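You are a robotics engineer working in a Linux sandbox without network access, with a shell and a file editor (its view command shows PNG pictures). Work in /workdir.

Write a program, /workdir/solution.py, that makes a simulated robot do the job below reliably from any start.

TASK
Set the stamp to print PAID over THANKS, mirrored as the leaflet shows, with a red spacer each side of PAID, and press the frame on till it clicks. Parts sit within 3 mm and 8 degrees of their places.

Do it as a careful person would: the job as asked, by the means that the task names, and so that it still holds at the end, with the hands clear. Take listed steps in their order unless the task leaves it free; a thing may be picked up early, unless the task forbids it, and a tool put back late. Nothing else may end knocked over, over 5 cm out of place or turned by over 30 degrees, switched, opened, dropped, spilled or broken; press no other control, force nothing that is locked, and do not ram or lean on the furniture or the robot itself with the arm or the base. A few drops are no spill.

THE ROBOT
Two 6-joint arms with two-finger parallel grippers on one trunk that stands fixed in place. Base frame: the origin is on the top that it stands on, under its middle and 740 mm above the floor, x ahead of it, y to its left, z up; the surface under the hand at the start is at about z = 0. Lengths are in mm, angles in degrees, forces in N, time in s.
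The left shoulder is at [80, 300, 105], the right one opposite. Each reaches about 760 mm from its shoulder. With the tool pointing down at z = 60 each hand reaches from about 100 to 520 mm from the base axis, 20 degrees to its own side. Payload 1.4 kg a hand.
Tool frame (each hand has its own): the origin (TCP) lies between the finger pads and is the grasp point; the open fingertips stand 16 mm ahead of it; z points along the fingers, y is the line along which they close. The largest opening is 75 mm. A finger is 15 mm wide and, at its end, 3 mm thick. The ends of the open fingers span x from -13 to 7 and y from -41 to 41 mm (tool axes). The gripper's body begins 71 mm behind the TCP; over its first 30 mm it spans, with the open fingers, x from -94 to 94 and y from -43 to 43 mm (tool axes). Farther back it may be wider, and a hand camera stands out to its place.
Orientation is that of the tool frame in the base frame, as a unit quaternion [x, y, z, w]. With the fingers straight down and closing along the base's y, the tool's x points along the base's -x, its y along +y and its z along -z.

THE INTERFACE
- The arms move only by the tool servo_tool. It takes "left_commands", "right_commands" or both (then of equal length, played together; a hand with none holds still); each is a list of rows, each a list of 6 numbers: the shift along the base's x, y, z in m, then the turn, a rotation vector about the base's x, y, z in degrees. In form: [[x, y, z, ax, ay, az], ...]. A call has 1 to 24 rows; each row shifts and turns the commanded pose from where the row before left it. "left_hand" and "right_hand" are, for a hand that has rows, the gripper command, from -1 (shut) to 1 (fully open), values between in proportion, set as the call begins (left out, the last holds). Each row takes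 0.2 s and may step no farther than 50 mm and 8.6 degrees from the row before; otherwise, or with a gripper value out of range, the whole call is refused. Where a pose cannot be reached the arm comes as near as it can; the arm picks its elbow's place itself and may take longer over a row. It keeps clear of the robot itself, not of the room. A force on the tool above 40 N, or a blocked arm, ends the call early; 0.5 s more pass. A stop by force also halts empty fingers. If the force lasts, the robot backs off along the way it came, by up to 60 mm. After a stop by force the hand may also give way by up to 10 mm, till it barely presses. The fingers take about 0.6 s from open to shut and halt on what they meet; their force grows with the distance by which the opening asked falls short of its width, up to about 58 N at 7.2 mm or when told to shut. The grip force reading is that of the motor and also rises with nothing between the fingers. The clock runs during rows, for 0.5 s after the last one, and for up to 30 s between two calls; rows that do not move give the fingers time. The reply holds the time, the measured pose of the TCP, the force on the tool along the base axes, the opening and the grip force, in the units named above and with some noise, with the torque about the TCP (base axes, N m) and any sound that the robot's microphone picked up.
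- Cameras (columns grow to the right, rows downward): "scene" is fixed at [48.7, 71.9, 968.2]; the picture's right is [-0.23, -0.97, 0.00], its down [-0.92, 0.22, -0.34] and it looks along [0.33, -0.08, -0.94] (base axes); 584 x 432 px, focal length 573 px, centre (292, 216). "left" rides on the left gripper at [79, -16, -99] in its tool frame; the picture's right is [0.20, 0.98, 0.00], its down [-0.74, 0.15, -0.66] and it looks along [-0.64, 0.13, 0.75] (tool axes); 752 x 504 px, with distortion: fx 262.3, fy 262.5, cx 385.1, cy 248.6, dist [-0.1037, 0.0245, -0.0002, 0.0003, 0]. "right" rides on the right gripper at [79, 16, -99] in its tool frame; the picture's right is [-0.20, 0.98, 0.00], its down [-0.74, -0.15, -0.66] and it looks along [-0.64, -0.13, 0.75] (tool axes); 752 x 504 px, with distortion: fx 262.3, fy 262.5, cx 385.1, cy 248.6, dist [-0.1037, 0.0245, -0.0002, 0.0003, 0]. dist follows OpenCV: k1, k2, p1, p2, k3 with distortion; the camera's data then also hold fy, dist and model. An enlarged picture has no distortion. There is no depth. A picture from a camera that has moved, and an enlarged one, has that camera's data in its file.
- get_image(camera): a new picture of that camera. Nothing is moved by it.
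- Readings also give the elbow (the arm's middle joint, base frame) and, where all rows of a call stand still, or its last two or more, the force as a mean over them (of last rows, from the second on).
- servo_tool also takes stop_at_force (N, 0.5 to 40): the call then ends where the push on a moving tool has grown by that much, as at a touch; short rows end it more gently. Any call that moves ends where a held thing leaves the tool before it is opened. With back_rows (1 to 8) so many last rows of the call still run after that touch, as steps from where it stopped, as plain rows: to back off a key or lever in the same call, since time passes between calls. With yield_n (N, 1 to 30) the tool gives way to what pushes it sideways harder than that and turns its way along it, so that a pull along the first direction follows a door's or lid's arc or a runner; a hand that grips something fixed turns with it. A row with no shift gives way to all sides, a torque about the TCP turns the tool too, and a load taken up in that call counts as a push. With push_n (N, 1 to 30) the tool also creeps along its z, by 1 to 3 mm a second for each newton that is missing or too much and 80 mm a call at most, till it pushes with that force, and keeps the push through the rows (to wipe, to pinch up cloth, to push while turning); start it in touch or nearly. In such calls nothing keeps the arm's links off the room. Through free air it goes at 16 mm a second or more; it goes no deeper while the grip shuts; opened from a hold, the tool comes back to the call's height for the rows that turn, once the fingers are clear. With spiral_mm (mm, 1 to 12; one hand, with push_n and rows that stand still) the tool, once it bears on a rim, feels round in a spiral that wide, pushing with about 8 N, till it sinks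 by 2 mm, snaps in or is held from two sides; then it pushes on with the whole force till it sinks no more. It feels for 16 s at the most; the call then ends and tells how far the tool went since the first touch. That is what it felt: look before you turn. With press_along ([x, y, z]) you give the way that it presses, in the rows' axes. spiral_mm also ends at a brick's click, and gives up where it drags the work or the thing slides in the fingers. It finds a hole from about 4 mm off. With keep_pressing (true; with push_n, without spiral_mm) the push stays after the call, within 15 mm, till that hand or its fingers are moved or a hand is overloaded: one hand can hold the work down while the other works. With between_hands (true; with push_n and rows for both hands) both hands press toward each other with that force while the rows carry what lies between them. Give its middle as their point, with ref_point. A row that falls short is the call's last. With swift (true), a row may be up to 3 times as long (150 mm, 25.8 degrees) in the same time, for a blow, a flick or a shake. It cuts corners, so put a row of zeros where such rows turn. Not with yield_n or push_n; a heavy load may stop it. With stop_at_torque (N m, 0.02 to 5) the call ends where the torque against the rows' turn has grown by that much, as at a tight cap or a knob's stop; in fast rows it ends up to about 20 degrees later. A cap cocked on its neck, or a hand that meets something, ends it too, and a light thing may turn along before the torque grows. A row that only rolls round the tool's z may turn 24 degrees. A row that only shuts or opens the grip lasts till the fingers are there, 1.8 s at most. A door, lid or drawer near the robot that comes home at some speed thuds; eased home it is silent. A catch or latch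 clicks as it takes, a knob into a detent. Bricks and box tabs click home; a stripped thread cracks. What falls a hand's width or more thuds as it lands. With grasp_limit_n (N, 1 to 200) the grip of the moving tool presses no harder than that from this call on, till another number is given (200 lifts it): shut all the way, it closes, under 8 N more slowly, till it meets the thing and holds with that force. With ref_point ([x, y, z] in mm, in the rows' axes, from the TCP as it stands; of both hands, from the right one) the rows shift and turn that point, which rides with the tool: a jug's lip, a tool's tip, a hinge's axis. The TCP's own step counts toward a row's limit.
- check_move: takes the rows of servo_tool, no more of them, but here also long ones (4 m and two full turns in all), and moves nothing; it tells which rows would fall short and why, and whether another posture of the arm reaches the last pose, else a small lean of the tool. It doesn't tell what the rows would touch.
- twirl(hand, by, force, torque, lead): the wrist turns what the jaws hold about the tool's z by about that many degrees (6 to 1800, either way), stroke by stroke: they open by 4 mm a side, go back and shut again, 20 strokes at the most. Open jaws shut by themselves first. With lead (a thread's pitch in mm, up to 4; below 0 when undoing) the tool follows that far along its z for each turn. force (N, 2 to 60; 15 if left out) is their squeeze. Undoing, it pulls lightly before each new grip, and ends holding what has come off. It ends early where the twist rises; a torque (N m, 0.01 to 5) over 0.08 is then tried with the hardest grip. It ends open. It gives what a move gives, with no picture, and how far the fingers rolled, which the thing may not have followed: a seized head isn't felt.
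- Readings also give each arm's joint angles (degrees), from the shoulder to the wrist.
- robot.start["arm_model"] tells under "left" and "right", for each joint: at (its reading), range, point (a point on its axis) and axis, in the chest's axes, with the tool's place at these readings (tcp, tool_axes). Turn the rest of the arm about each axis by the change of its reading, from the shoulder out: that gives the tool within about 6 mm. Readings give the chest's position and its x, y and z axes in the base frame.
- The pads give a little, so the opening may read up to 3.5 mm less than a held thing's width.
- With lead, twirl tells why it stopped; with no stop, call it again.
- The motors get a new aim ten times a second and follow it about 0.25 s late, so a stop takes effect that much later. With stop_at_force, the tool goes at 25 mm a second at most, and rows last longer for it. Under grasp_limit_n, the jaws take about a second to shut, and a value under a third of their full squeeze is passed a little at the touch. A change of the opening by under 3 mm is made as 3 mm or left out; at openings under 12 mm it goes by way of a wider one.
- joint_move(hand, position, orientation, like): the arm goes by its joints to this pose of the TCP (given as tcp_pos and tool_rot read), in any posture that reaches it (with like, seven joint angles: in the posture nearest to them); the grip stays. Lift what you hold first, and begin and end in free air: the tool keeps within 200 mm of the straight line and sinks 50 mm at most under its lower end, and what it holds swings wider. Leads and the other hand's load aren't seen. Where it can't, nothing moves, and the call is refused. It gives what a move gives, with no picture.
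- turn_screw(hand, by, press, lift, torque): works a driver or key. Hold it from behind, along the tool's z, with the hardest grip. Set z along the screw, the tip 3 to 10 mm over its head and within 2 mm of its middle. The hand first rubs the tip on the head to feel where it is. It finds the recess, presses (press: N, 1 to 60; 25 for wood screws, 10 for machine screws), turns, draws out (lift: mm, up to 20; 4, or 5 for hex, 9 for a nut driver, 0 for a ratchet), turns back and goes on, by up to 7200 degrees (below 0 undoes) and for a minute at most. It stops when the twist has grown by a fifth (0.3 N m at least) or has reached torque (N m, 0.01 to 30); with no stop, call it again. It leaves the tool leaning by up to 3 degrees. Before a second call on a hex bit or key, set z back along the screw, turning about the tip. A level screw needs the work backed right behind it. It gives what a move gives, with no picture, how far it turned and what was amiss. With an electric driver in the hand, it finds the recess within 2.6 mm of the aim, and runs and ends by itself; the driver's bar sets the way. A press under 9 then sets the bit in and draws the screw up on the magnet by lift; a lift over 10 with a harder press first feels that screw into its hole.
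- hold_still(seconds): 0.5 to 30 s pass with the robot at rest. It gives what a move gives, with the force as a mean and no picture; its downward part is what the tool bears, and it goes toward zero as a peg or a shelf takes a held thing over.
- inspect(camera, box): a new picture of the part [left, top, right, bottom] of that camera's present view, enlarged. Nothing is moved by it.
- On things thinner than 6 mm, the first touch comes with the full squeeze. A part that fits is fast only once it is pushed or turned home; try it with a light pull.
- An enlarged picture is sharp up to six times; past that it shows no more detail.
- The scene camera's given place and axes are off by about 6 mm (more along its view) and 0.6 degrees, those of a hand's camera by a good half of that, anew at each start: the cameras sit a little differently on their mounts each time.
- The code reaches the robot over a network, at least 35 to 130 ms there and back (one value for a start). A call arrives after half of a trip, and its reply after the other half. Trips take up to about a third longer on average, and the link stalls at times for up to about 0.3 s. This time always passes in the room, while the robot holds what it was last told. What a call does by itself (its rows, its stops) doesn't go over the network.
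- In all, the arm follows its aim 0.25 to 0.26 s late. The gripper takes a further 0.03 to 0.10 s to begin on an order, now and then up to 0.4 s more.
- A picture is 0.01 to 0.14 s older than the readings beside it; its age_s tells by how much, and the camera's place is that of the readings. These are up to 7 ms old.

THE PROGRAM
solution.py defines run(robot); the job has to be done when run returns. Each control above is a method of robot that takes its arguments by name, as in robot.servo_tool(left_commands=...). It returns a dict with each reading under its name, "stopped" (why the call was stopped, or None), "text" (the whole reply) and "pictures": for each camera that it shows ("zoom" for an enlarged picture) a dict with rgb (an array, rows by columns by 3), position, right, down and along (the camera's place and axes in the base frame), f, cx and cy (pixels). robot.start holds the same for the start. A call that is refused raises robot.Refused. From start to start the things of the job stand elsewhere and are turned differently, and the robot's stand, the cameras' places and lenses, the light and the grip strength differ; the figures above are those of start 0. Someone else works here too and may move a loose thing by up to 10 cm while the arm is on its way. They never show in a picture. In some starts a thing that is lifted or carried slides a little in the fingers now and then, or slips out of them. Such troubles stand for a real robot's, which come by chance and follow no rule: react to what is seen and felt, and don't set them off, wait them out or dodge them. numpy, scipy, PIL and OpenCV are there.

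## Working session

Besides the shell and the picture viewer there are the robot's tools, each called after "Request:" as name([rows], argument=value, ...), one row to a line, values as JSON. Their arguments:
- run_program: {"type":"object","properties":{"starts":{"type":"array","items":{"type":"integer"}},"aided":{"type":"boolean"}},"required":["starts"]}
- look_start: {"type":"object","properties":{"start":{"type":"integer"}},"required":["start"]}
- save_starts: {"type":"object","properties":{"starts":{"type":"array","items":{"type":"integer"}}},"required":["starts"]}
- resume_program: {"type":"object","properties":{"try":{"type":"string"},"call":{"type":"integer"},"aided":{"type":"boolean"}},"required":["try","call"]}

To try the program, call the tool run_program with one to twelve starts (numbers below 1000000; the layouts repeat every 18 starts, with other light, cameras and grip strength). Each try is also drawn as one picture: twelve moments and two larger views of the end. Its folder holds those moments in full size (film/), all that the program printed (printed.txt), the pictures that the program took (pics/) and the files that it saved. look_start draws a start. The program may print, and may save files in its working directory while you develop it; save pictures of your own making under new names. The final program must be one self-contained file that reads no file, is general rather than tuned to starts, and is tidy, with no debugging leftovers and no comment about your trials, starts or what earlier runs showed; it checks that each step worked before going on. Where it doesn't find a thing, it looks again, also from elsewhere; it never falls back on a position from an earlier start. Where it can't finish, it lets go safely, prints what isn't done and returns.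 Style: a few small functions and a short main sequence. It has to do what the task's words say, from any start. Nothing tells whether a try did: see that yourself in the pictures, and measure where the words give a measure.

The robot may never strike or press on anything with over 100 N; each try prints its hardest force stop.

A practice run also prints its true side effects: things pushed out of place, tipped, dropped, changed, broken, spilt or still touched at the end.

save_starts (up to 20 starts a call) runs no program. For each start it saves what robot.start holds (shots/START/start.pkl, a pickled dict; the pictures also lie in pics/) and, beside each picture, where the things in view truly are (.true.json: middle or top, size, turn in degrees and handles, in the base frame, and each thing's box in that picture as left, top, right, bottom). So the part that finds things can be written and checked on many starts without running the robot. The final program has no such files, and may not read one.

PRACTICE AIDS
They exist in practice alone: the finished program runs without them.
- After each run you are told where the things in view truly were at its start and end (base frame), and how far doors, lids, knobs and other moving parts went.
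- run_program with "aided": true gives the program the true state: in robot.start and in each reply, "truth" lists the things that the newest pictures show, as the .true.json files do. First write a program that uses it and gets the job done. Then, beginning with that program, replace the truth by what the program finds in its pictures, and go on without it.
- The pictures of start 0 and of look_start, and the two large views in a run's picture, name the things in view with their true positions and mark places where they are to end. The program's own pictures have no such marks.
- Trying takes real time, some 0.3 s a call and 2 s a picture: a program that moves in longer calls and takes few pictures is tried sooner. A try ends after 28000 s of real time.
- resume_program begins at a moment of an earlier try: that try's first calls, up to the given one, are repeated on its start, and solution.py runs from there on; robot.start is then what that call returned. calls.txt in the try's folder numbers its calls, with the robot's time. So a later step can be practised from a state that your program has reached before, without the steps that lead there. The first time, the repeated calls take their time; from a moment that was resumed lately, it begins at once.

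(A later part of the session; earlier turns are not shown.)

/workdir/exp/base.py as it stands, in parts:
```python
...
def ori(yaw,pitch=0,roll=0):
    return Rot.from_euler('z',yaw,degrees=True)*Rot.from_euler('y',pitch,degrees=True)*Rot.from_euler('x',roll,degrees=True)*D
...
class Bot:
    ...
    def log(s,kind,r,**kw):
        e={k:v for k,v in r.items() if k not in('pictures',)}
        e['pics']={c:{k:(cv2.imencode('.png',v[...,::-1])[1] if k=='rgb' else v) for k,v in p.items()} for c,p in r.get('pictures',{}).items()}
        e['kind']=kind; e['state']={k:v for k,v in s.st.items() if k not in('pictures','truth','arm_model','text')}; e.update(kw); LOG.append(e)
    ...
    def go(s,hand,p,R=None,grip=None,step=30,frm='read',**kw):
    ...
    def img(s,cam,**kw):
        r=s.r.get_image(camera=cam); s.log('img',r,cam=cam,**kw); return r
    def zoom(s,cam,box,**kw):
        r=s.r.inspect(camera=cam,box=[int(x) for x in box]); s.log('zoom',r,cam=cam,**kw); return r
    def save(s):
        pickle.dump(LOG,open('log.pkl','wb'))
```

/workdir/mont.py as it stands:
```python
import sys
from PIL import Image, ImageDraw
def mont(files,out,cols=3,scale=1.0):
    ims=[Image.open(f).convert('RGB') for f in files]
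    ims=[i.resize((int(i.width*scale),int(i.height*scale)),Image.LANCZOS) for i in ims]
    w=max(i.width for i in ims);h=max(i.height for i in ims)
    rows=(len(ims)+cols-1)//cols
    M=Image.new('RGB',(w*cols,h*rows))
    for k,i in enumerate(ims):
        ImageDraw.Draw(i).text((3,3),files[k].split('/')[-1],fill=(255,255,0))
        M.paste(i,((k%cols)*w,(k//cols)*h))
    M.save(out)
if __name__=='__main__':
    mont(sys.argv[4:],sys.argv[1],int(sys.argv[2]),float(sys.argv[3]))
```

Request:
run_program(starts=[0,10], aided=true)

```text
start 0: the program ran to its end; ended at 146 s after 123 calls; force stops 0; side effects: none; picture: runs/004_start0/film.png
truly, at the start (base frame, mm): stamp mount middle [336.0, 84.0, 18.0], turned -28.0 degrees; blank spacer middle [388.0, 0.0, 7.0], turned -9.0 degrees; letter p block middle [489.0, 3.0, 7.0], turned -168.0 degrees; letter a block middle [477.0, -249.0, 21.0], turned -79.0 degrees; letter i block middle [263.0, -268.0, 21.0], turned 28.0 degrees; letter d block middle [88.0, -117.0, 13.0], turned 53.0 degrees; blank spacer middle [484.0, -65.0, 19.0], turned 79.0 degrees; letter t block middle [111.0, -45.0, 13.0], turned 151.0 degrees; letter h block middle [408.0, -270.0, 21.0], turned 86.0 degrees; letter a block middle [389.0, -59.0, 21.0], turned 76.0 degrees; letter n block middle [314.0, -183.0, 21.0], turned -108.0 degrees; letter k block middle [341.0, -99.0, 21.0], turned 35.0 degrees; letter s block middle [162.0, -233.0, 13.0], turned 100.0 degrees; type frame middle [454.0, -128.0, 13.0], turned 1.0 degrees; letter l block middle [365.0, -178.0, 21.0], turned 176.0 degrees; type board middle [370.0, -150.0, 4.0], turned -90.0 degrees
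truly, at the end (base frame, mm): stamp mount middle [336.0, 84.0, 18.0], turned -28.0 degrees; blank spacer middle [388.0, 0.0, 7.0], turned -9.0 degrees; letter p block middle [489.0, 3.0, 7.0], turned -168.0 degrees; letter a block middle [477.0, -249.0, 21.0], turned -79.0 degrees; letter i block middle [263.0, -268.0, 21.0], turned 28.0 degrees; letter d block middle [88.0, -117.0, 13.0], turned 53.0 degrees; blank spacer middle [484.0, -65.0, 19.0], turned 79.0 degrees; letter t block middle [111.0, -45.0, 13.0], turned 151.0 degrees; letter h block middle [408.0, -270.0, 21.0], turned 86.0 degrees; letter a block middle [389.0, -59.0, 21.0], turned 76.0 degrees; letter n block middle [314.0, -183.0, 21.0], turned -108.0 degrees; letter k block middle [341.0, -99.0, 21.0], turned 35.0 degrees; letter s block middle [162.0, -233.0, 13.0], turned 100.0 degrees; type frame middle [454.0, -128.0, 13.0], turned 1.0 degrees; letter l block middle [365.0, -178.0, 21.0], turned 176.0 degrees; type board middle [370.0, -150.0, 4.0], turned -90.0 degrees
] [ 2.8 -1.3  1.7] [ 0.  -0.4 -0.8] None
right [343. -58. 145.] [-2.9 -0.4  2.3] [0.6 0.2 0.3] None
right [ 243. -211.  106.] [-0.9  1.2 -0.9] [-0.9  0.5  0.1] None
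right [424. -74. 151.] [-26.6 -23.7  -9.4] [  1.4  -3.3 -14.7] None
right [ 365. -140.   87.] [-7.1 -0.7 -1.5] [0.3 2.4 0.8] None
right [326. -72. 107.] [ 2.9 -1.1  2.9] [ 0.4 -0.7 -1. ] None
right [ 423. -164.  107.] [-0.5  1.2 -2.6] [0.1 0.  0.3] None
right [ 259. -166.  101.] [-0.2  0.2 -0.6] [-0.1  0.3  0.3] None
right [351. -94. 127.] [-1.9 -0.6  1.5] [-0.1 -0.1  0.2] None
right [262. -23. 148.] [ 0.7 -0.7  1.2] [ 0.2  0.1 -0.7] None
right [ 300. -139.   82.] [ 0.2  2.8 -0.5] [0.  0.1 0.5] None
left [355.  16. 107.] [-1.1  0.7  0.4] [-0.   0.1 -0.1] None
left [400. -11. 158.] [-22.2  13.8 -24.1] [ -3.1 -10.   22.1] None
left [285.  64.  92.] [ 0.3  0.7 -2.5] [0.5 0.  0.1] None
left [243. -17. 135.] [-1.4 -0.2  1.4] [-0.6  0.4 -0.1] None
left [375.  60. 138.] [-65.6 -39.5  -1.2] [ 0.6 -3.5 -3.8] None
left [234.  94. 133.] [-1.7 -0.5 -2. ] [-0.6  0.6 -0.3] None
left [226. -22. 144.] [ 0.9  2.3 -0.9] [-0.3 -0.1  0.7] None
left [248.  27. 102.] [-1.  -1.7  0.3] [ 0.8 -0.2 -0.5] None
left [228. -24. 105.] [0.7 0.3 1.4] [-1.   0.2  0.5] None
left [392.  69. 144.] [-0.3  0.4  1.1] [ 0.  -0.2 -0.9] None
left [241.   4.  97.] [ 0.2  0.9 -2.9] [0.1 0.5 1.1] None
left [272. -35. 149.] [ 1.  -0.9  0.8] [ 0.2 -0.4 -1. ] None
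left [297.  53. 103.] [ 0.1 -0.6 -1.1] [0.1 0.6 0.3] None
left [259.  12. 127.] [-1.1  2.5  2.2] [ 0.1  0.  -0.4] None
left [369. -41.  97.] [-1.5  0.1  0.3] [ 0.3 -0.4 -0.2] None
left [244.   8. 117.] [ 3.2 -1.8 -1. ] [-0.2  0.6  0.7] None
left [387.  43.  99.] [-2.7 -0.7  0.9] [-0.1 -0.2 -0.1] None
left [334.  42.  93.] [ 3.   0.9 -1.9] [-0.4 -0.2 -0.5] None
left [341.  54. 103.] [-1.4 -0.3  1.7] [ 0.1 -0.4  0.4] None
left [336.  92. 118.] [-2.   1.8  0. ] [ 0.  -0.  -0.5] None
left [270.  33. 135.] [0.4 1.9 1. ] [-0.5 -0.5  0.8] None
left [394.  19. 157.] [-24.2   1.4  -3.1] [ 0.2 -0.8 10.9] None
left [332. -12. 122.] [ 1.   0.8 -3.4] [-0.4  0.   0. ] None
left [232. -42. 107.] [77.4 26.2 10.2] [ -1.7 -12.1 109.6] None
left [286. -41. 141.] [  5.    5.  -10.8] [ 5.3 -0.9 26.2] None
left [269.  36. 154.] [ 0.8 -0.6  1.2] [-0.3  0.5 -0.7] None
left [354. -31. 155.] [-14.7   6.7   2.2] [ 0.7 -0.2 -9.9] None
left [255. -13. 130.] [ 3.2  1.6 -3.4] [0.4 0.1 0.6] None
left [258.  67. 112.] [-2.8 -2.2  1. ] [-0.  -0.1 -0.7] None
left [251.  23. 120.] [1.8 2.1 1.2] [-0.  -0.4  0.9] None

start 10: the program ran to its end; ended at 151 s after 123 calls; force stops 0; side effects: none; picture: runs/004_start10/film.png
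truly, at the start (base frame, mm): stamp mount middle [285.0, 102.0, 18.0], turned 32.0 degrees; blank spacer middle [342.0, -89.0, 19.0], turned 180.0 degrees; letter p block middle [397.0, -40.0, 21.0], turned 61.0 degrees; letter a block middle [427.0, -262.0, 21.0], turned -139.0 degrees; letter i block middle [248.0, -63.0, 21.0], turned -166.0 degrees; letter d block middle [177.0, -237.0, 21.0], turned -114.0 degrees; blank spacer middle [326.0, -290.0, 8.0], turned 176.0 degrees; letter t block middle [101.0, -83.0, 13.0], turned 112.0 degrees; letter h block middle [290.0, -138.0, 21.0], turned 166.0 degrees; letter a block middle [308.0, -97.0, 21.0], turned -120.0 degrees; letter n block middle [418.0, -228.0, 21.0], turned -112.0 degrees; letter k block middle [427.0, -5.0, 8.0], turned 180.0 degrees; letter s block middle [260.0, -223.0, 21.0], turned -19.0 degrees; type frame middle [435.0, -150.0, 13.0], turned -90.0 degrees; letter l block middle [315.0, -178.0, 21.0], turned 176.0 degrees; type board middle [320.0, -150.0, 4.0], turned -90.0 degrees
truly, at the end (base frame, mm): stamp mount middle [285.0, 102.0, 18.0], turned 32.0 degrees; blank spacer middle [342.0, -89.0, 19.0], turned 180.0 degrees; letter p block middle [397.0, -40.0, 21.0], turned 61.0 degrees; letter a block middle [427.0, -262.0, 21.0], turned -139.0 degrees; letter i block middle [248.0, -63.0, 21.0], turned -166.0 degrees; letter d block middle [177.0, -237.0, 21.0], turned -114.0 degrees; blank spacer middle [326.0, -290.0, 8.0], turned 176.0 degrees; letter t block middle [101.0, -83.0, 13.0], turned 112.0 degrees; letter h block middle [290.0, -138.0, 21.0], turned 166.0 degrees; letter a block middle [308.0, -97.0, 21.0], turned -120.0 degrees; letter n block middle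 [418.0, -228.0, 21.0], turned -112.0 degrees; letter k block middle [427.0, -5.0, 8.0], turned 180.0 degrees; letter s block middle [260.0, -223.0, 21.0], turned -19.0 degrees; type frame middle [435.0, -150.0, 13.0], turned -90.0 degrees; letter l block middle [315.0, -178.0, 21.0], turned 176.0 degrees; type board middle [320.0, -150.0, 4.0], turned -90.0 degrees
  114.] [ 2.6 -0.6 -0.4] [-0.4 -0.2 -0.4] None
right [343. -58. 145.] [-1.6 -1.4  3. ] [ 1.  -0.1 -0. ] None
right [ 243. -211.  106.] [ 1.3  0.5 -1. ] [-0.7  0.6  0.2] None
right [424. -74. 151.] [-33.4 -25.6  -8. ] [ -0.   -2.3 -14.7] None
right [ 365. -140.   87.] [ 0.1  2.5 -3. ] [0.5 0.7 0.7] None
right [326. -72. 107.] [ 0.5 -1.5  0.6] [ 0.1 -0.6 -0.7] None
right [ 423. -164.  107.] [-0.5 -0.2  0.1] [-0.1  0.1  0.2] None
right [ 259. -166.  101.] [ 1.8  1.3 -0.5] [0.6 0.3 0.3] None
right [351. -94. 127.] [-2.6 -0.5  0.3] [0.2 0.5 0.1] None
right [262. -23. 148.] [-0.5 -0.2  1.4] [-0.1 -0.3 -0.1] None
right [ 300. -139.   82.] [ 0.4  1.5 -1.4] [-0.2  0.1 -0. ] None
left [355.  16. 107.] [0.  0.1 0.8] [-0.3 -0.2 -0.1] None
left [400. -11. 158.] [-22.3  13.6 -24.7] [ -3.  -10.1  21.6] None
left [285.  64.  92.] [ 0.7  1.3 -2.9] [0.7 0.2 0.4] None
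left [243. -17. 135.] [-2.6 -1.9  2.4] [-1.1  0.4 -0.2] None
left [375.  60. 138.] [-66.1 -38.2  -1.1] [ 0.4 -3.4 -3.7] None
left [234.  94. 133.] [-2.6 -1.  -1.7] [-0.3  0.9 -0.1] None
left [226. -22. 144.] [1.  4.4 1.5] [-0.4 -0.1  0.5] None
left [248.  27. 102.] [ 1.3 -3.  -0.9] [ 0.4 -0.  -0.5] None
left [228. -24. 105.] [-1.5  0.5 -0.1] [-0.9  0.2  0.4] None
left [392.  69. 144.] [0.7 0.5 1.1] [ 0.3 -0.1 -0.8] None
left [241.   4.  97.] [ 0.8  0.8 -2.2] [0.5 1.1 0.9] None
left [272. -35. 149.] [-1.5  0.3  1.2] [-0.2 -1.1 -0.8] None
left [297.  53. 103.] [ 1.6 -1.8 -1.2] [0.4 0.3 0.5] None
left [259.  12. 127.] [-0.6  0.9  1.2] [-0.5  0.1 -0.3] None
left [369. -41.  97.] [ 0.1 -1.2  2.5] [ 0.1 -0.6 -0.1] None
left [244.   8. 117.] [ 0.2  0.6 -3.2] [0.3 0.6 0.4] None
left [387.  43.  99.] [ 0.3 -0.3  2. ] [-0.6 -0.1 -0.1] None
left [334.  42.  93.] [-0.1 -0.4 -3.4] [-0.5  0.4 -0.4] None
left [341.  54. 103.] [ 0.4 -0.1  2.1] [-0.2 -0.3  0.7] None
left [336.  92. 118.] [-1.9  0.4 -0.6] [-0.3  0.2 -0.5] None
left [270.  33. 135.] [2.4 1.1 3.7] [-0.3 -0.7  0.6] None
left [394.  19. 157.] [-23.    1.9  -4.5] [ 0.1 -0.6 10. ] None
left [332. -12. 122.] [-0.1  0.2 -2.8] [-0.2  0.1 -0.2] None
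left [232. -42. 107.] [83.5 25.2 12.8] [ -1.3 -13.  119.7] None
left [286. -41. 141.] [ 5.3  5.1 -8.8] [ 4.1 -0.8 22.7] None
left [269.  36. 154.] [-0.9  0.8  2. ] [-0.4  0.3 -0.6] None
left [354. -31. 155.] [-10.    4.9   0.4] [ 0.2 -0.2 -8.1] None
left [255. -13. 130.] [ 3.4  1.  -3.3] [ 0.5 -0.1  1.1] None
left [258.  67. 112.] [-2.6 -1.2 -0. ] [ 0.1  0.  -0.8] None
left [251.  23. 120.] [1.4 1.5 1. ] [-0.4 -0.5  0.4] None
```

```bash
cd /workdir; cat > exp/an1.py <<'E'
import pickle,sys,numpy as np,cv2
from scipy.spatial.transform import Rotation as Rot
from scipy.optimize import least_squares
np.set_printoptions(suppress=True,precision=2,linewidth=200)
L=pickle.load(open(sys.argv[1]+'/log.pkl','rb'))
am=L[0]['arm_model']
def fk(hand,q):
    m=am[hand]; T=np.eye(4)
    for i in range(7):
        a=np.array(m['axis'][i]); 
        if not a.any(): continue
        R=Rot.from_rotvec(a/np.linalg.norm(a)*(q[i]-m['at'][i]),degrees=True).as_matrix(); p=np.array(m['point'][i])
        M=np.eye(4);M[:3,:3]=R;M[:3,3]=p-R@p; T=T@M
    M=np.eye(4);M[:3,:3]=np.array(m['tool_axes']).T;M[:3,3]=m['tcp']
    T=T@M; T[:3,3]+=L[0]['chest position']; return T
print(L[1].keys(), L[1]['text']); print(L[1]['truth'][:2] if isinstance(L[1]['truth'],list) else L[1]['truth'])
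for e in L:
    if e['kind']=='img':
        h=e['cam'];s=e['state'];T=fk(h,s[h+'_joint angles']);R=Rot.from_quat(s[h+'_tool_rot'])
        c=e['pics'][h]; Rc=np.array([c['right'],c['down'],c['along']]).T
        print(h,np.array(s[h+'_joint angles']),T[:3,3]-s[h+'_tcp_pos'],(Rot.from_matrix(T[:3,:3])*R.inv()).as_rotvec(degrees=True), R.inv().apply(c['position']-s[h+'_tcp_pos']), (R.inv()*Rot.from_matrix(Rc)).as_rotvec(degrees=True))
E
python3 exp/an1.py runs/004_start0
```

```text
dict_keys(['stopped', 'text', 'taken', 'truth', 'pics', 'kind', 'state', 'cam']) taken
[{'name': 'stamp mount', 'centre': [336.0, 84.0, 18.0], 'size': [108.0, 58.0, 35.0], 'yaw': -28.0, 'tilt': 0, 'foot_top_z': [0.0, 35.0]}, {'name': 'blank spacer', 'centre': [388.0, 0.0, 7.0], 'size': [14.0, 16.0, 21.0], 'yaw': -9.0, 'tilt': 90, 'foot_top_z': [0.0, 14.0]}]
right [ 0.4 26.6  0.  73.9 81.4 89.7  0.3] [-0.27 -0.07 -0.28] [ 0.06  0.06 -0.03] [ 79.1   15.76 -99.56] [-29.75 -36.17  96.81]
right [ 46.1  21.9   0.   84.2  68.8  79.2 -69.6] [ 0.42 -0.05  0.02] [-0.01 -0.12 -0.07] [ 79.48  16.76 -99.61] [-29.35 -36.35  96.77]
right [16.8 22.5  0.  77.1 79.4 91.  68.9] [-0.18 -0.34  0.  ] [-0.01  0.09 -0.01] [  78.33   15.88 -100.18] [-29.55 -36.14  97.06]
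right [ 45.9   5.7   0.  101.8  56.4  94.2   8.8] [-0.62  0.08  0.1 ] [0.12 0.04 0.01] [ 79.63  15.77 -99.74] [-29.71 -36.26  96.83]
right [ 19.9 -11.5   0.  109.   71.4  87.1  27. ] [ 0.2   0.15 -0.12] [-0.05 -0.07 -0.03] [ 78.99  15.47 -99.7 ] [-29.67 -36.2   96.98]
right [28.2 24.6  0.  73.3 64.4 91.7 32.5] [-0.2   0.03  0.01] [ 0.02 -0.01 -0.04] [ 79.34  15.51 -99.52] [-29.65 -36.28  96.77]
right [ 15.4   9.5   0.   91.7  79.7  82.2 -43.2] [-0.26 -0.14  0.16] [-0.12 -0.04 -0.04] [ 79.7   16.38 -99.66] [-29.49 -36.34  96.73]
right [ 35.9  -9.9   0.  114.2  69.2  90.8  60.8] [ 0.13  0.1  -0.09] [ 0.06 -0.12  0.03] [ 78.88  15.5  -99.42] [-29.7  -36.09  96.74]
right [18.   9.9  0.  86.1 76.8 85.7 -3.3] [0.01 0.21 0.03] [ 0.14 -0.03  0.08] [ 79.31  15.51 -99.28] [-29.72 -36.21  96.76]
right [ 48.8   7.7   0.   91.3  74.8  75.5 -47.9] [ 0.24  0.05 -0.05] [ 0.02 -0.09 -0.06] [ 79.81  16.91 -99.57] [-29.51 -36.42  96.66]
right [ 27.6  -7.4   0.  104.5  83.6  91.3 -47.1] [ 0.01 -0.33  0.03] [-0.   -0.02 -0.02] [ 79.9   15.97 -99.25] [-29.54 -36.38  96.75]
right [ 18.6  -3.5   0.  105.3  77.9  93.5 -27.8] [-0.39  0.29 -0.48] [0.   0.1  0.08] [ 79.56  15.79 -99.51] [-29.6  -36.28  96.73]
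right [ 42.    0.5   0.   97.   77.5  74.4 -74.1] [ 0.19  0.1  -0.33] [0.03 0.03 0.02] [ 79.7   16.55 -99.48] [-29.53 -36.24  96.6 ]
right [16.4 18.5  0.  80.7 73.  90.5 69.4] [-0.37  0.21  0.11] [ 0.03  0.02 -0.06] [ 78.61  15.7  -99.82] [-29.54 -36.11  96.9 ]
right [27.4 34.8  0.  55.5 85.8 92.4 51. ] [-0.23 -0.26 -0.49] [-0.04  0.17 -0.01] [ 78.89  15.65 -98.92] [-29.42 -36.23  96.81]
right [  8.2  18.4   0.   76.1  83.9 100.2  52.3] [-0.1   0.25 -0.28] [-0.02  0.16  0.  ] [ 78.19  16.2  -99.5 ] [-29.48 -36.15  96.91]
right [ 14.3  10.    0.   94.4  74.3 103.1  78.3] [-0.24  0.3  -0.09] [ 0.01 -0.05  0.03] [ 78.49  15.74 -99.15] [-29.64 -36.09  96.86]
right [ 50.5   3.1   0.  103.1  69.5  88.7 -31.3] [-0.2   0.29  0.09] [0.05 0.02 0.12] [ 79.8   16.33 -99.52] [-29.59 -36.25  96.76]
right [30.1 32.6  0.  55.5 86.1 96.  21.7] [-0.18 -0.06  0.03] [ 0.01 -0.03  0.04] [ 79.18  15.57 -99.5 ] [-29.76 -36.28  96.83]
right [13.  19.9  0.  85.7 66.6 99.7 64.7] [-0.56  0.31 -0.26] [-0.02  0.04  0.14] [ 78.7   15.56 -99.48] [-29.63 -36.14  96.77]
right [11.8 15.9  0.  88.  72.5 91.5 12.3] [-0.44  0.16 -0.1 ] [-0.02 -0.05 -0.09] [ 79.57  16.18 -99.17] [-29.58 -36.37  96.84]
right [40.3 24.7  0.  68.3 79.3 94.6 21. ] [ 0.06 -0.06 -0.2 ] [-0.02 -0.02  0.04] [ 79.48  15.53 -99.41] [-29.64 -36.3   96.74]
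right [ 24.8 -16.4   0.  122.2  63.7  95.3  27.9] [0.17 0.01 0.06] [ 0.04 -0.04 -0.02] [ 78.4   15.59 -99.31] [-29.63 -36.27  96.87]
right [ 30.9  34.1   0.   55.4  85.8  82.7 -28. ] [-0.14  0.58 -0.08] [-0.07  0.04  0.05] [ 79.41  16.5  -99.95] [-29.5  -36.3   96.71]
right [30.3 13.   0.  98.3 56.4 95.4  3.9] [ 0.14  0.09 -0.02] [-0.02 -0.02 -0.02] [ 79.38  15.74 -99.69] [-29.5  -36.38  96.72]
right [ 44.8  16.2   0.   89.1  65.2  90.5 -37.6] [-0.21  0.11 -0.34] [-0.09  0.08  0.  ] [ 79.41  16.29 -99.69] [-29.54 -36.26  96.67]
right [ 19.1  25.3   0.   77.1  71.4  73.7 -57. ] [ 0.4  -0.04  0.48] [ 0.01 -0.1   0.03] [  79.7    16.19 -100.07] [-29.54 -36.31  96.68]
right [ 33.7  -0.7   0.  110.1  71.3  77.2 -55.8] [-0.27  0.07 -0.09] [ 0.   -0.06 -0.1 ] [ 79.82  16.87 -99.59] [-29.46 -36.28  96.77]
right [31.5 15.5  0.  85.6 66.7 88.3 26.1] [0.12 0.13 0.05] [ 0.02  0.   -0.07] [ 78.96  15.62 -99.62] [-29.66 -36.27  96.86]
right [52.4 22.9  0.  70.9 83.2 92.9 21.7] [-0.03  0.1  -0.37] [ 0.04  0.11 -0.01] [ 79.38  16.03 -99.4 ] [-29.7  -36.22  96.82]
right [35.7 18.5  0.  94.1 71.9 93.2  2.4] [-0.24 -0.23 -0.43] [-0.01 -0.01  0.03] [ 79.82  15.48 -98.9 ] [-29.58 -36.35  96.81]
left [ 45.1  24.    0.   78.7  66.2 106.3  63.7] [ 0.23  0.5  -0.23] [ 0.02  0.07 -0.02] [ 78.43 -17.14 -99.68] [-34.48 -27.99  74.64]
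left [42.4 43.   0.  42.2 87.8 97.7 38.7] [-0.11  0.25 -0.39] [0.03 0.02 0.  ] [ 78.86 -17.31 -99.59] [-34.47 -28.02  74.68]
left [46.5 12.2  0.  98.3 59.3 88.4 -8.2] [-0.1  -0.02 -0.61] [-0.05 -0.03 -0.06] [ 78.74 -16.08 -99.4 ] [-34.53 -27.9   74.67]
left [ 62.5  30.9   0.   62.5  85.7  90.9 -15.6] [-0.28 -0.23 -0.34] [ 0.05  0.05 -0.02] [ 78.02 -16.43 -99.8 ] [-34.45 -27.85  74.72]
left [ 50.7  33.4   0.   58.4  87.6  89.1 -24.5] [-0.14 -0.2  -0.3 ] [-0.03  0.12 -0.06] [ 78.16 -16.34 -99.85] [-34.35 -27.92  74.69]
left [47.1  2.6  0.  99.7 73.6 95.  40.8] [ 0.32  0.07 -0.11] [-0.06 -0.11  0.08] [ 78.84 -16.95 -99.44] [-34.48 -27.99  74.63]
left [ 65.7  16.    0.   81.7  68.3 101.   14.7] [ 0.07  0.06 -0.37] [-0.08  0.02  0.  ] [ 78.24 -16.11 -99.25] [-34.52 -27.84  74.61]
left [53.2  8.8  0.  99.7 57.8 92.5 30.9] [-0.18  0.11 -0.08] [ 0.03 -0.01 -0.03] [ 78.64 -16.98 -99.47] [-34.5  -27.95  74.76]
left [65.  22.5  0.  81.  68.2 97.9  8.9] [-0.3  -0.23 -0.18] [-0.05  0.02 -0.08] [  77.92  -16.46 -100.37] [-34.37 -27.96  74.78]
left [27.1 34.9  0.  55.3 86.5 82.2 47. ] [-0.42 -0.41  0.04] [-0.09  0.1  -0.06] [ 78.9  -16.95 -99.85] [-34.38 -27.99  74.71]
left [56.3 13.1  0.  96.2 57.1 89.5 14.4] [ 0.05  0.51 -0.43] [ 0.1  -0.05 -0.04] [ 78.66 -16.67 -99.26] [-34.49 -27.84  74.81]
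left [53.5 33.3  0.  55.2 84.3 85.  18.9] [-0.01  0.23  0.08] [-0.05 -0.09  0.  ] [ 78.5  -16.9  -99.84] [-34.51 -27.97  74.68]
left [ 42.2  10.4   0.   98.3  56.1  76.2 -21.2] [-0.3   0.19 -0.27] [ 0.04  0.05 -0.07] [ 78.48 -16.62 -99.38] [-34.36 -27.86  74.78]
left [52.1  9.6  0.  92.7 64.8 96.  56.4] [-0.04  0.04 -0.2 ] [-0.08  0.03  0.  ] [ 78.89 -16.87 -99.67] [-34.38 -28.06  74.64]
left [43.  47.4  0.  43.6 86.  90.6 68.9] [0.21 0.17 0.4 ] [-0.09 -0.02 -0.1 ] [  78.89  -16.84 -100.28] [-34.37 -28.09  74.74]
left [53.3 12.   0.  92.8 64.5 93.5 55.4] [-0.27 -0.29 -0.19] [-0.01  0.    0.13] [ 78.91 -17.43 -99.47] [-34.52 -27.9   74.58]
left [ 39.5  40.5   0.   54.5  86.3  79.6 -61.3] [ 0.41  0.31 -0.14] [-0.11 -0.07 -0.07] [ 79.1  -15.86 -99.98] [-34.49 -27.88  74.75]
left [40.1 35.4  0.  66.2 82.6 94.7 45.8] [-0.18  0.46 -0.53] [0.1  0.1  0.02] [ 78.82 -17.07 -99.84] [-34.41 -27.91  74.67]
left [ 40.8  13.4   0.   93.7  60.8  74.4 -73.4] [-0.28  0.25 -0.51] [ 0.01  0.17 -0.01] [ 78.52 -15.98 -99.34] [-34.27 -27.91  74.67]
left [36.1  6.7  0.  98.9 56.7 97.4 37.4] [ 0.09 -0.09 -0.53] [ 0.02 -0.02  0.02] [ 78.88 -16.94 -99.51] [-34.46 -28.02  74.73]
left [52.2 15.   0.  84.2 70.6 91.4  1. ] [-0.   -0.13  0.08] [-0.15 -0.05  0.05] [ 78.46 -16.74 -99.55] [-34.52 -27.93  74.64]
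left [ 44.2  35.3   0.   50.4  87.3  82.7 -55.6] [-0.26 -0.25 -0.13] [-0.02  0.02  0.01] [ 78.39 -16.16 -99.45] [-34.33 -27.82  74.67]
left [44.7 37.3  0.  55.9 86.3 93.7 67.3] [-0.13  0.04 -0.08] [-0.06 -0.04 -0.  ] [  79.39  -16.78 -100.2 ] [-34.41 -28.18  74.63]
left [48.5 39.7  0.  52.7 87.5 91.3 37.4] [-0.53  0.27 -0.31] [ 0.08  0.06 -0.07] [ 78.63 -16.84 -99.69] [-34.53 -27.99  74.63]
left [ 53.8  37.6   0.   52.3  87.6  74.6 -49.2] [ 0.2   0.11 -0.12] [-0.07  0.05  0.03] [ 78.53 -15.76 -99.54] [-34.34 -28.02  74.8 ]
left [ 54.   10.    0.   86.1  70.4  86.3 -34.5] [-0.26 -0.06 -0.46] [ 0.01 -0.08 -0.07] [ 78.14 -16.84 -99.4 ] [-34.43 -27.91  74.85]
left [ 50.2  38.3   0.   44.7  87.6 102.9  44. ] [-0.15  0.32 -0.04] [-0.04  0.07 -0.04] [ 78.62 -16.75 -99.78] [-34.4  -28.01  74.71]
left [57.7 24.7  0.  73.3 74.4 91.3  3.8] [-0.5   0.12 -0.07] [-0.01  0.03  0.04] [ 78.41 -17.26 -99.53] [-34.41 -27.94  74.8 ]
left [ 45.7   6.    0.  100.1  67.6  94.8  61. ] [-0.11  0.05  0.12] [-0.01 -0.03  0.01] [ 78.76 -17.18 -99.87] [-34.47 -27.94  74.58]
left [50.5 14.4  0.  88.7 67.4 85.2 15.6] [ 0.25 -0.01 -0.25] [-0.    0.05  0.01] [ 78.51 -16.84 -99.73] [-34.47 -27.89  74.63]
```

```bash
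cd /workdir; cat exp/base.py > solution.py; cat >> solution.py <<'E'
def find(b,hand,p,half):
    c=b.img(hand)['pictures'][hand]
    d=np.array(p)-c['position']; x=(d@c['right'])/(d@c['along']); y=(d@c['down'])/(d@c['along'])
    r2=x*x+y*y; k=1+c['dist'][0]*r2+c['dist'][1]*r2*r2
    u,v=c['cx']+c['f']*x*k,c['cy']+c['f']*y*k
    b.zoom(hand,[u-half*1.49,v-half,u+half*1.49,v+half])
def run(robot):
    b=Bot(robot)
    T=robot.start['truth']
    for t in T:
        if 'letter' in t['name'] or 'spacer' in t['name']:
            p=np.array(t['centre']); 
            az=np.degrees(np.arctan2(p[1]+300,p[0]-60))
            R=ori(az,20 if np.hypot(p[1]+300,p[0]-60)<380 else 0)
            q=p+[0,0,55]+ori(az).apply([-35,0,0])*(1 if np.hypot(p[1]+300,p[0]-60)>380 else 0.3)
            b.go('right',q,R)
            print(t, b.st['right_tcp_pos'])
            find(b,'right',p,50)
    b.go('right',[350,-300,150],D)
    m=[t for t in T if 'mount' in t['name']][0]; p=np.array(m['centre'])
    for yaw,pitch in ((m['yaw']-90,0),(m['yaw']-90,25),(m['yaw'],0),(m['yaw'],25),(m['yaw']-180,0),(m['yaw']-90,-30)):
        b.go('left',p+[0,0,60],ori(yaw,pitch))
        find(b,'left',p+[0,0,15],100)
        for dx in(-40,40):
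            find(b,'left',p+Rot.from_euler('z',m['yaw'],degrees=True).apply([dx,0,15]),60)
    b.save()
E
```

```text
(no output)
```

Request:
run_program(starts=[10], aided=true)

```text
start 10: the program ran to its end; ended at 44 s after 82 calls; force stops 0; side effects: none; picture: runs/005_start10/film.png
truly, at the start (base frame, mm): stamp mount middle [285.0, 102.0, 18.0], turned 32.0 degrees; blank spacer middle [342.0, -89.0, 19.0], turned 180.0 degrees; letter p block middle [397.0, -40.0, 21.0], turned 61.0 degrees; letter a block middle [427.0, -262.0, 21.0], turned -139.0 degrees; letter i block middle [248.0, -63.0, 21.0], turned -166.0 degrees; letter d block middle [177.0, -237.0, 21.0], turned -114.0 degrees; blank spacer middle [326.0, -290.0, 8.0], turned 176.0 degrees; letter t block middle [101.0, -83.0, 13.0], turned 112.0 degrees; letter h block middle [290.0, -138.0, 21.0], turned 166.0 degrees; letter a block middle [308.0, -97.0, 21.0], turned -120.0 degrees; letter n block middle [418.0, -228.0, 21.0], turned -112.0 degrees; letter k block middle [427.0, -5.0, 8.0], turned 180.0 degrees; letter s block middle [260.0, -223.0, 21.0], turned -19.0 degrees; type frame middle [435.0, -150.0, 13.0], turned -90.0 degrees; letter l block middle [315.0, -178.0, 21.0], turned 176.0 degrees; type board middle [320.0, -150.0, 4.0], turned -90.0 degrees
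truly, at the end (base frame, mm): stamp mount middle [285.0, 102.0, 18.0], turned 32.0 degrees; blank spacer middle [342.0, -89.0, 19.0], turned 180.0 degrees; letter p block middle [397.0, -40.0, 21.0], turned 61.0 degrees; letter a block middle [427.0, -262.0, 21.0], turned -139.0 degrees; letter i block middle [248.0, -63.0, 21.0], turned -166.0 degrees; letter d block middle [177.0, -237.0, 21.0], turned -114.0 degrees; blank spacer middle [326.0, -290.0, 8.0], turned 176.0 degrees; letter t block middle [101.0, -83.0, 13.0], turned 112.0 degrees; letter h block middle [290.0, -138.0, 21.0], turned 166.0 degrees; letter a block middle [308.0, -97.0, 21.0], turned -120.0 degrees; letter n block middle [418.0, -228.0, 21.0], turned -112.0 degrees; letter k block middle [427.0, -5.0, 8.0], turned 180.0 degrees; letter s block middle [260.0, -223.0, 21.0], turned -19.0 degrees; type frame middle [435.0, -150.0, 13.0], turned -90.0 degrees; letter l block middle [315.0, -178.0, 21.0], turned 176.0 degrees; type board middle [320.0, -150.0, 4.0], turned -90.0 degrees
{'name': 'blank spacer', 'centre': [342.0, -89.0, 19.0], 'size': [14.0, 16.0, 21.0], 'yaw': 180.0, 'tilt': 0, 'foot_top_z': [8.0, 29.0]} [371.3, -180.1, 93.9]
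{'name': 'letter p block', 'centre': [397.0, -40.0, 21.0], 'size': [14.0, 16.0, 26.0], 'yaw': 61.0, 'tilt': 0, 'foot_top_z': [8.0, 34.0]} [393.0, -110.4, 85.9]
{'name': 'letter a block', 'centre': [427.0, -262.0, 21.0], 'size': [14.0, 16.0, 26.0], 'yaw': -139.0, 'tilt': 0, 'foot_top_z': [8.0, 34.0]} [397.3, -125.6, 82.5]
{'name': 'letter i block', 'centre': [248.0, -63.0, 21.0], 'size': [14.0, 16.0, 26.0], 'yaw': -166.0, 'tilt': 0, 'foot_top_z': [8.0, 34.0]} [293.2, -76.2, 72.7]
{'name': 'letter d block', 'centre': [177.0, -237.0, 21.0], 'size': [14.0, 16.0, 26.0], 'yaw': -114.0, 'tilt': 0, 'foot_top_z': [8.0, 34.0]} [187.3, -232.0, 78.1]
{'name': 'blank spacer', 'centre': [326.0, -290.0, 8.0], 'size': [14.0, 16.0, 21.0], 'yaw': 176.0, 'tilt': 90, 'foot_top_z': [0.0, 16.0]} [336.1, -290.5, 61.9]
{'name': 'letter t block', 'centre': [101.0, -83.0, 13.0], 'size': [14.0, 16.0, 26.0], 'yaw': 112.0, 'tilt': 0, 'foot_top_z': [0.0, 26.0]} [103.3, -73.2, 69.3]
{'name': 'letter h block', 'centre': [290.0, -138.0, 21.0], 'size': [14.0, 16.0, 26.0], 'yaw': 166.0, 'tilt': 0, 'foot_top_z': [8.0, 34.0]} [297.6, -131.3, 75.7]
{'name': 'letter a block', 'centre': [308.0, -97.0, 21.0], 'size': [14.0, 16.0, 26.0], 'yaw': -120.0, 'tilt': 0, 'foot_top_z': [8.0, 34.0]} [298.4, -129.9, 75.3]
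{'name': 'letter n block', 'centre': [418.0, -228.0, 21.0], 'size': [14.0, 16.0, 26.0], 'yaw': -112.0, 'tilt': 0, 'foot_top_z': [8.0, 34.0]} [311.2, -139.4, 74.1]
{'name': 'letter k block', 'centre': [427.0, -5.0, 8.0], 'size': [14.0, 16.0, 26.0], 'yaw': 180.0, 'tilt': 90, 'foot_top_z': [0.0, 16.0]} [335.1, -116.4, 69.9]
{'name': 'letter s block', 'centre': [260.0, -223.0, 21.0], 'size': [14.0, 16.0, 26.0], 'yaw': -19.0, 'tilt': 0, 'foot_top_z': [8.0, 34.0]} [269.2, -217.8, 74.7]
{'name': 'letter l block', 'centre': [315.0, -178.0, 21.0], 'size': [14.0, 16.0, 26.0], 'yaw': 176.0, 'tilt': 0, 'foot_top_z': [8.0, 34.0]} [324.2, -174.9, 75.8]
```

```bash
cd /workdir; f=(runs/005_start10/pics/*zoom.png); echo ${#f[@]}; python3 mont.py /tmp/a.png 4 0.66 ${f[@]:0:13};  python3 mont.py /tmp/b.png 3 0.88 ${f[@]:13:9};  python3 mont.py /tmp/c.png 3 0.88 ${f[@]:22:9}
```

```text
31
```

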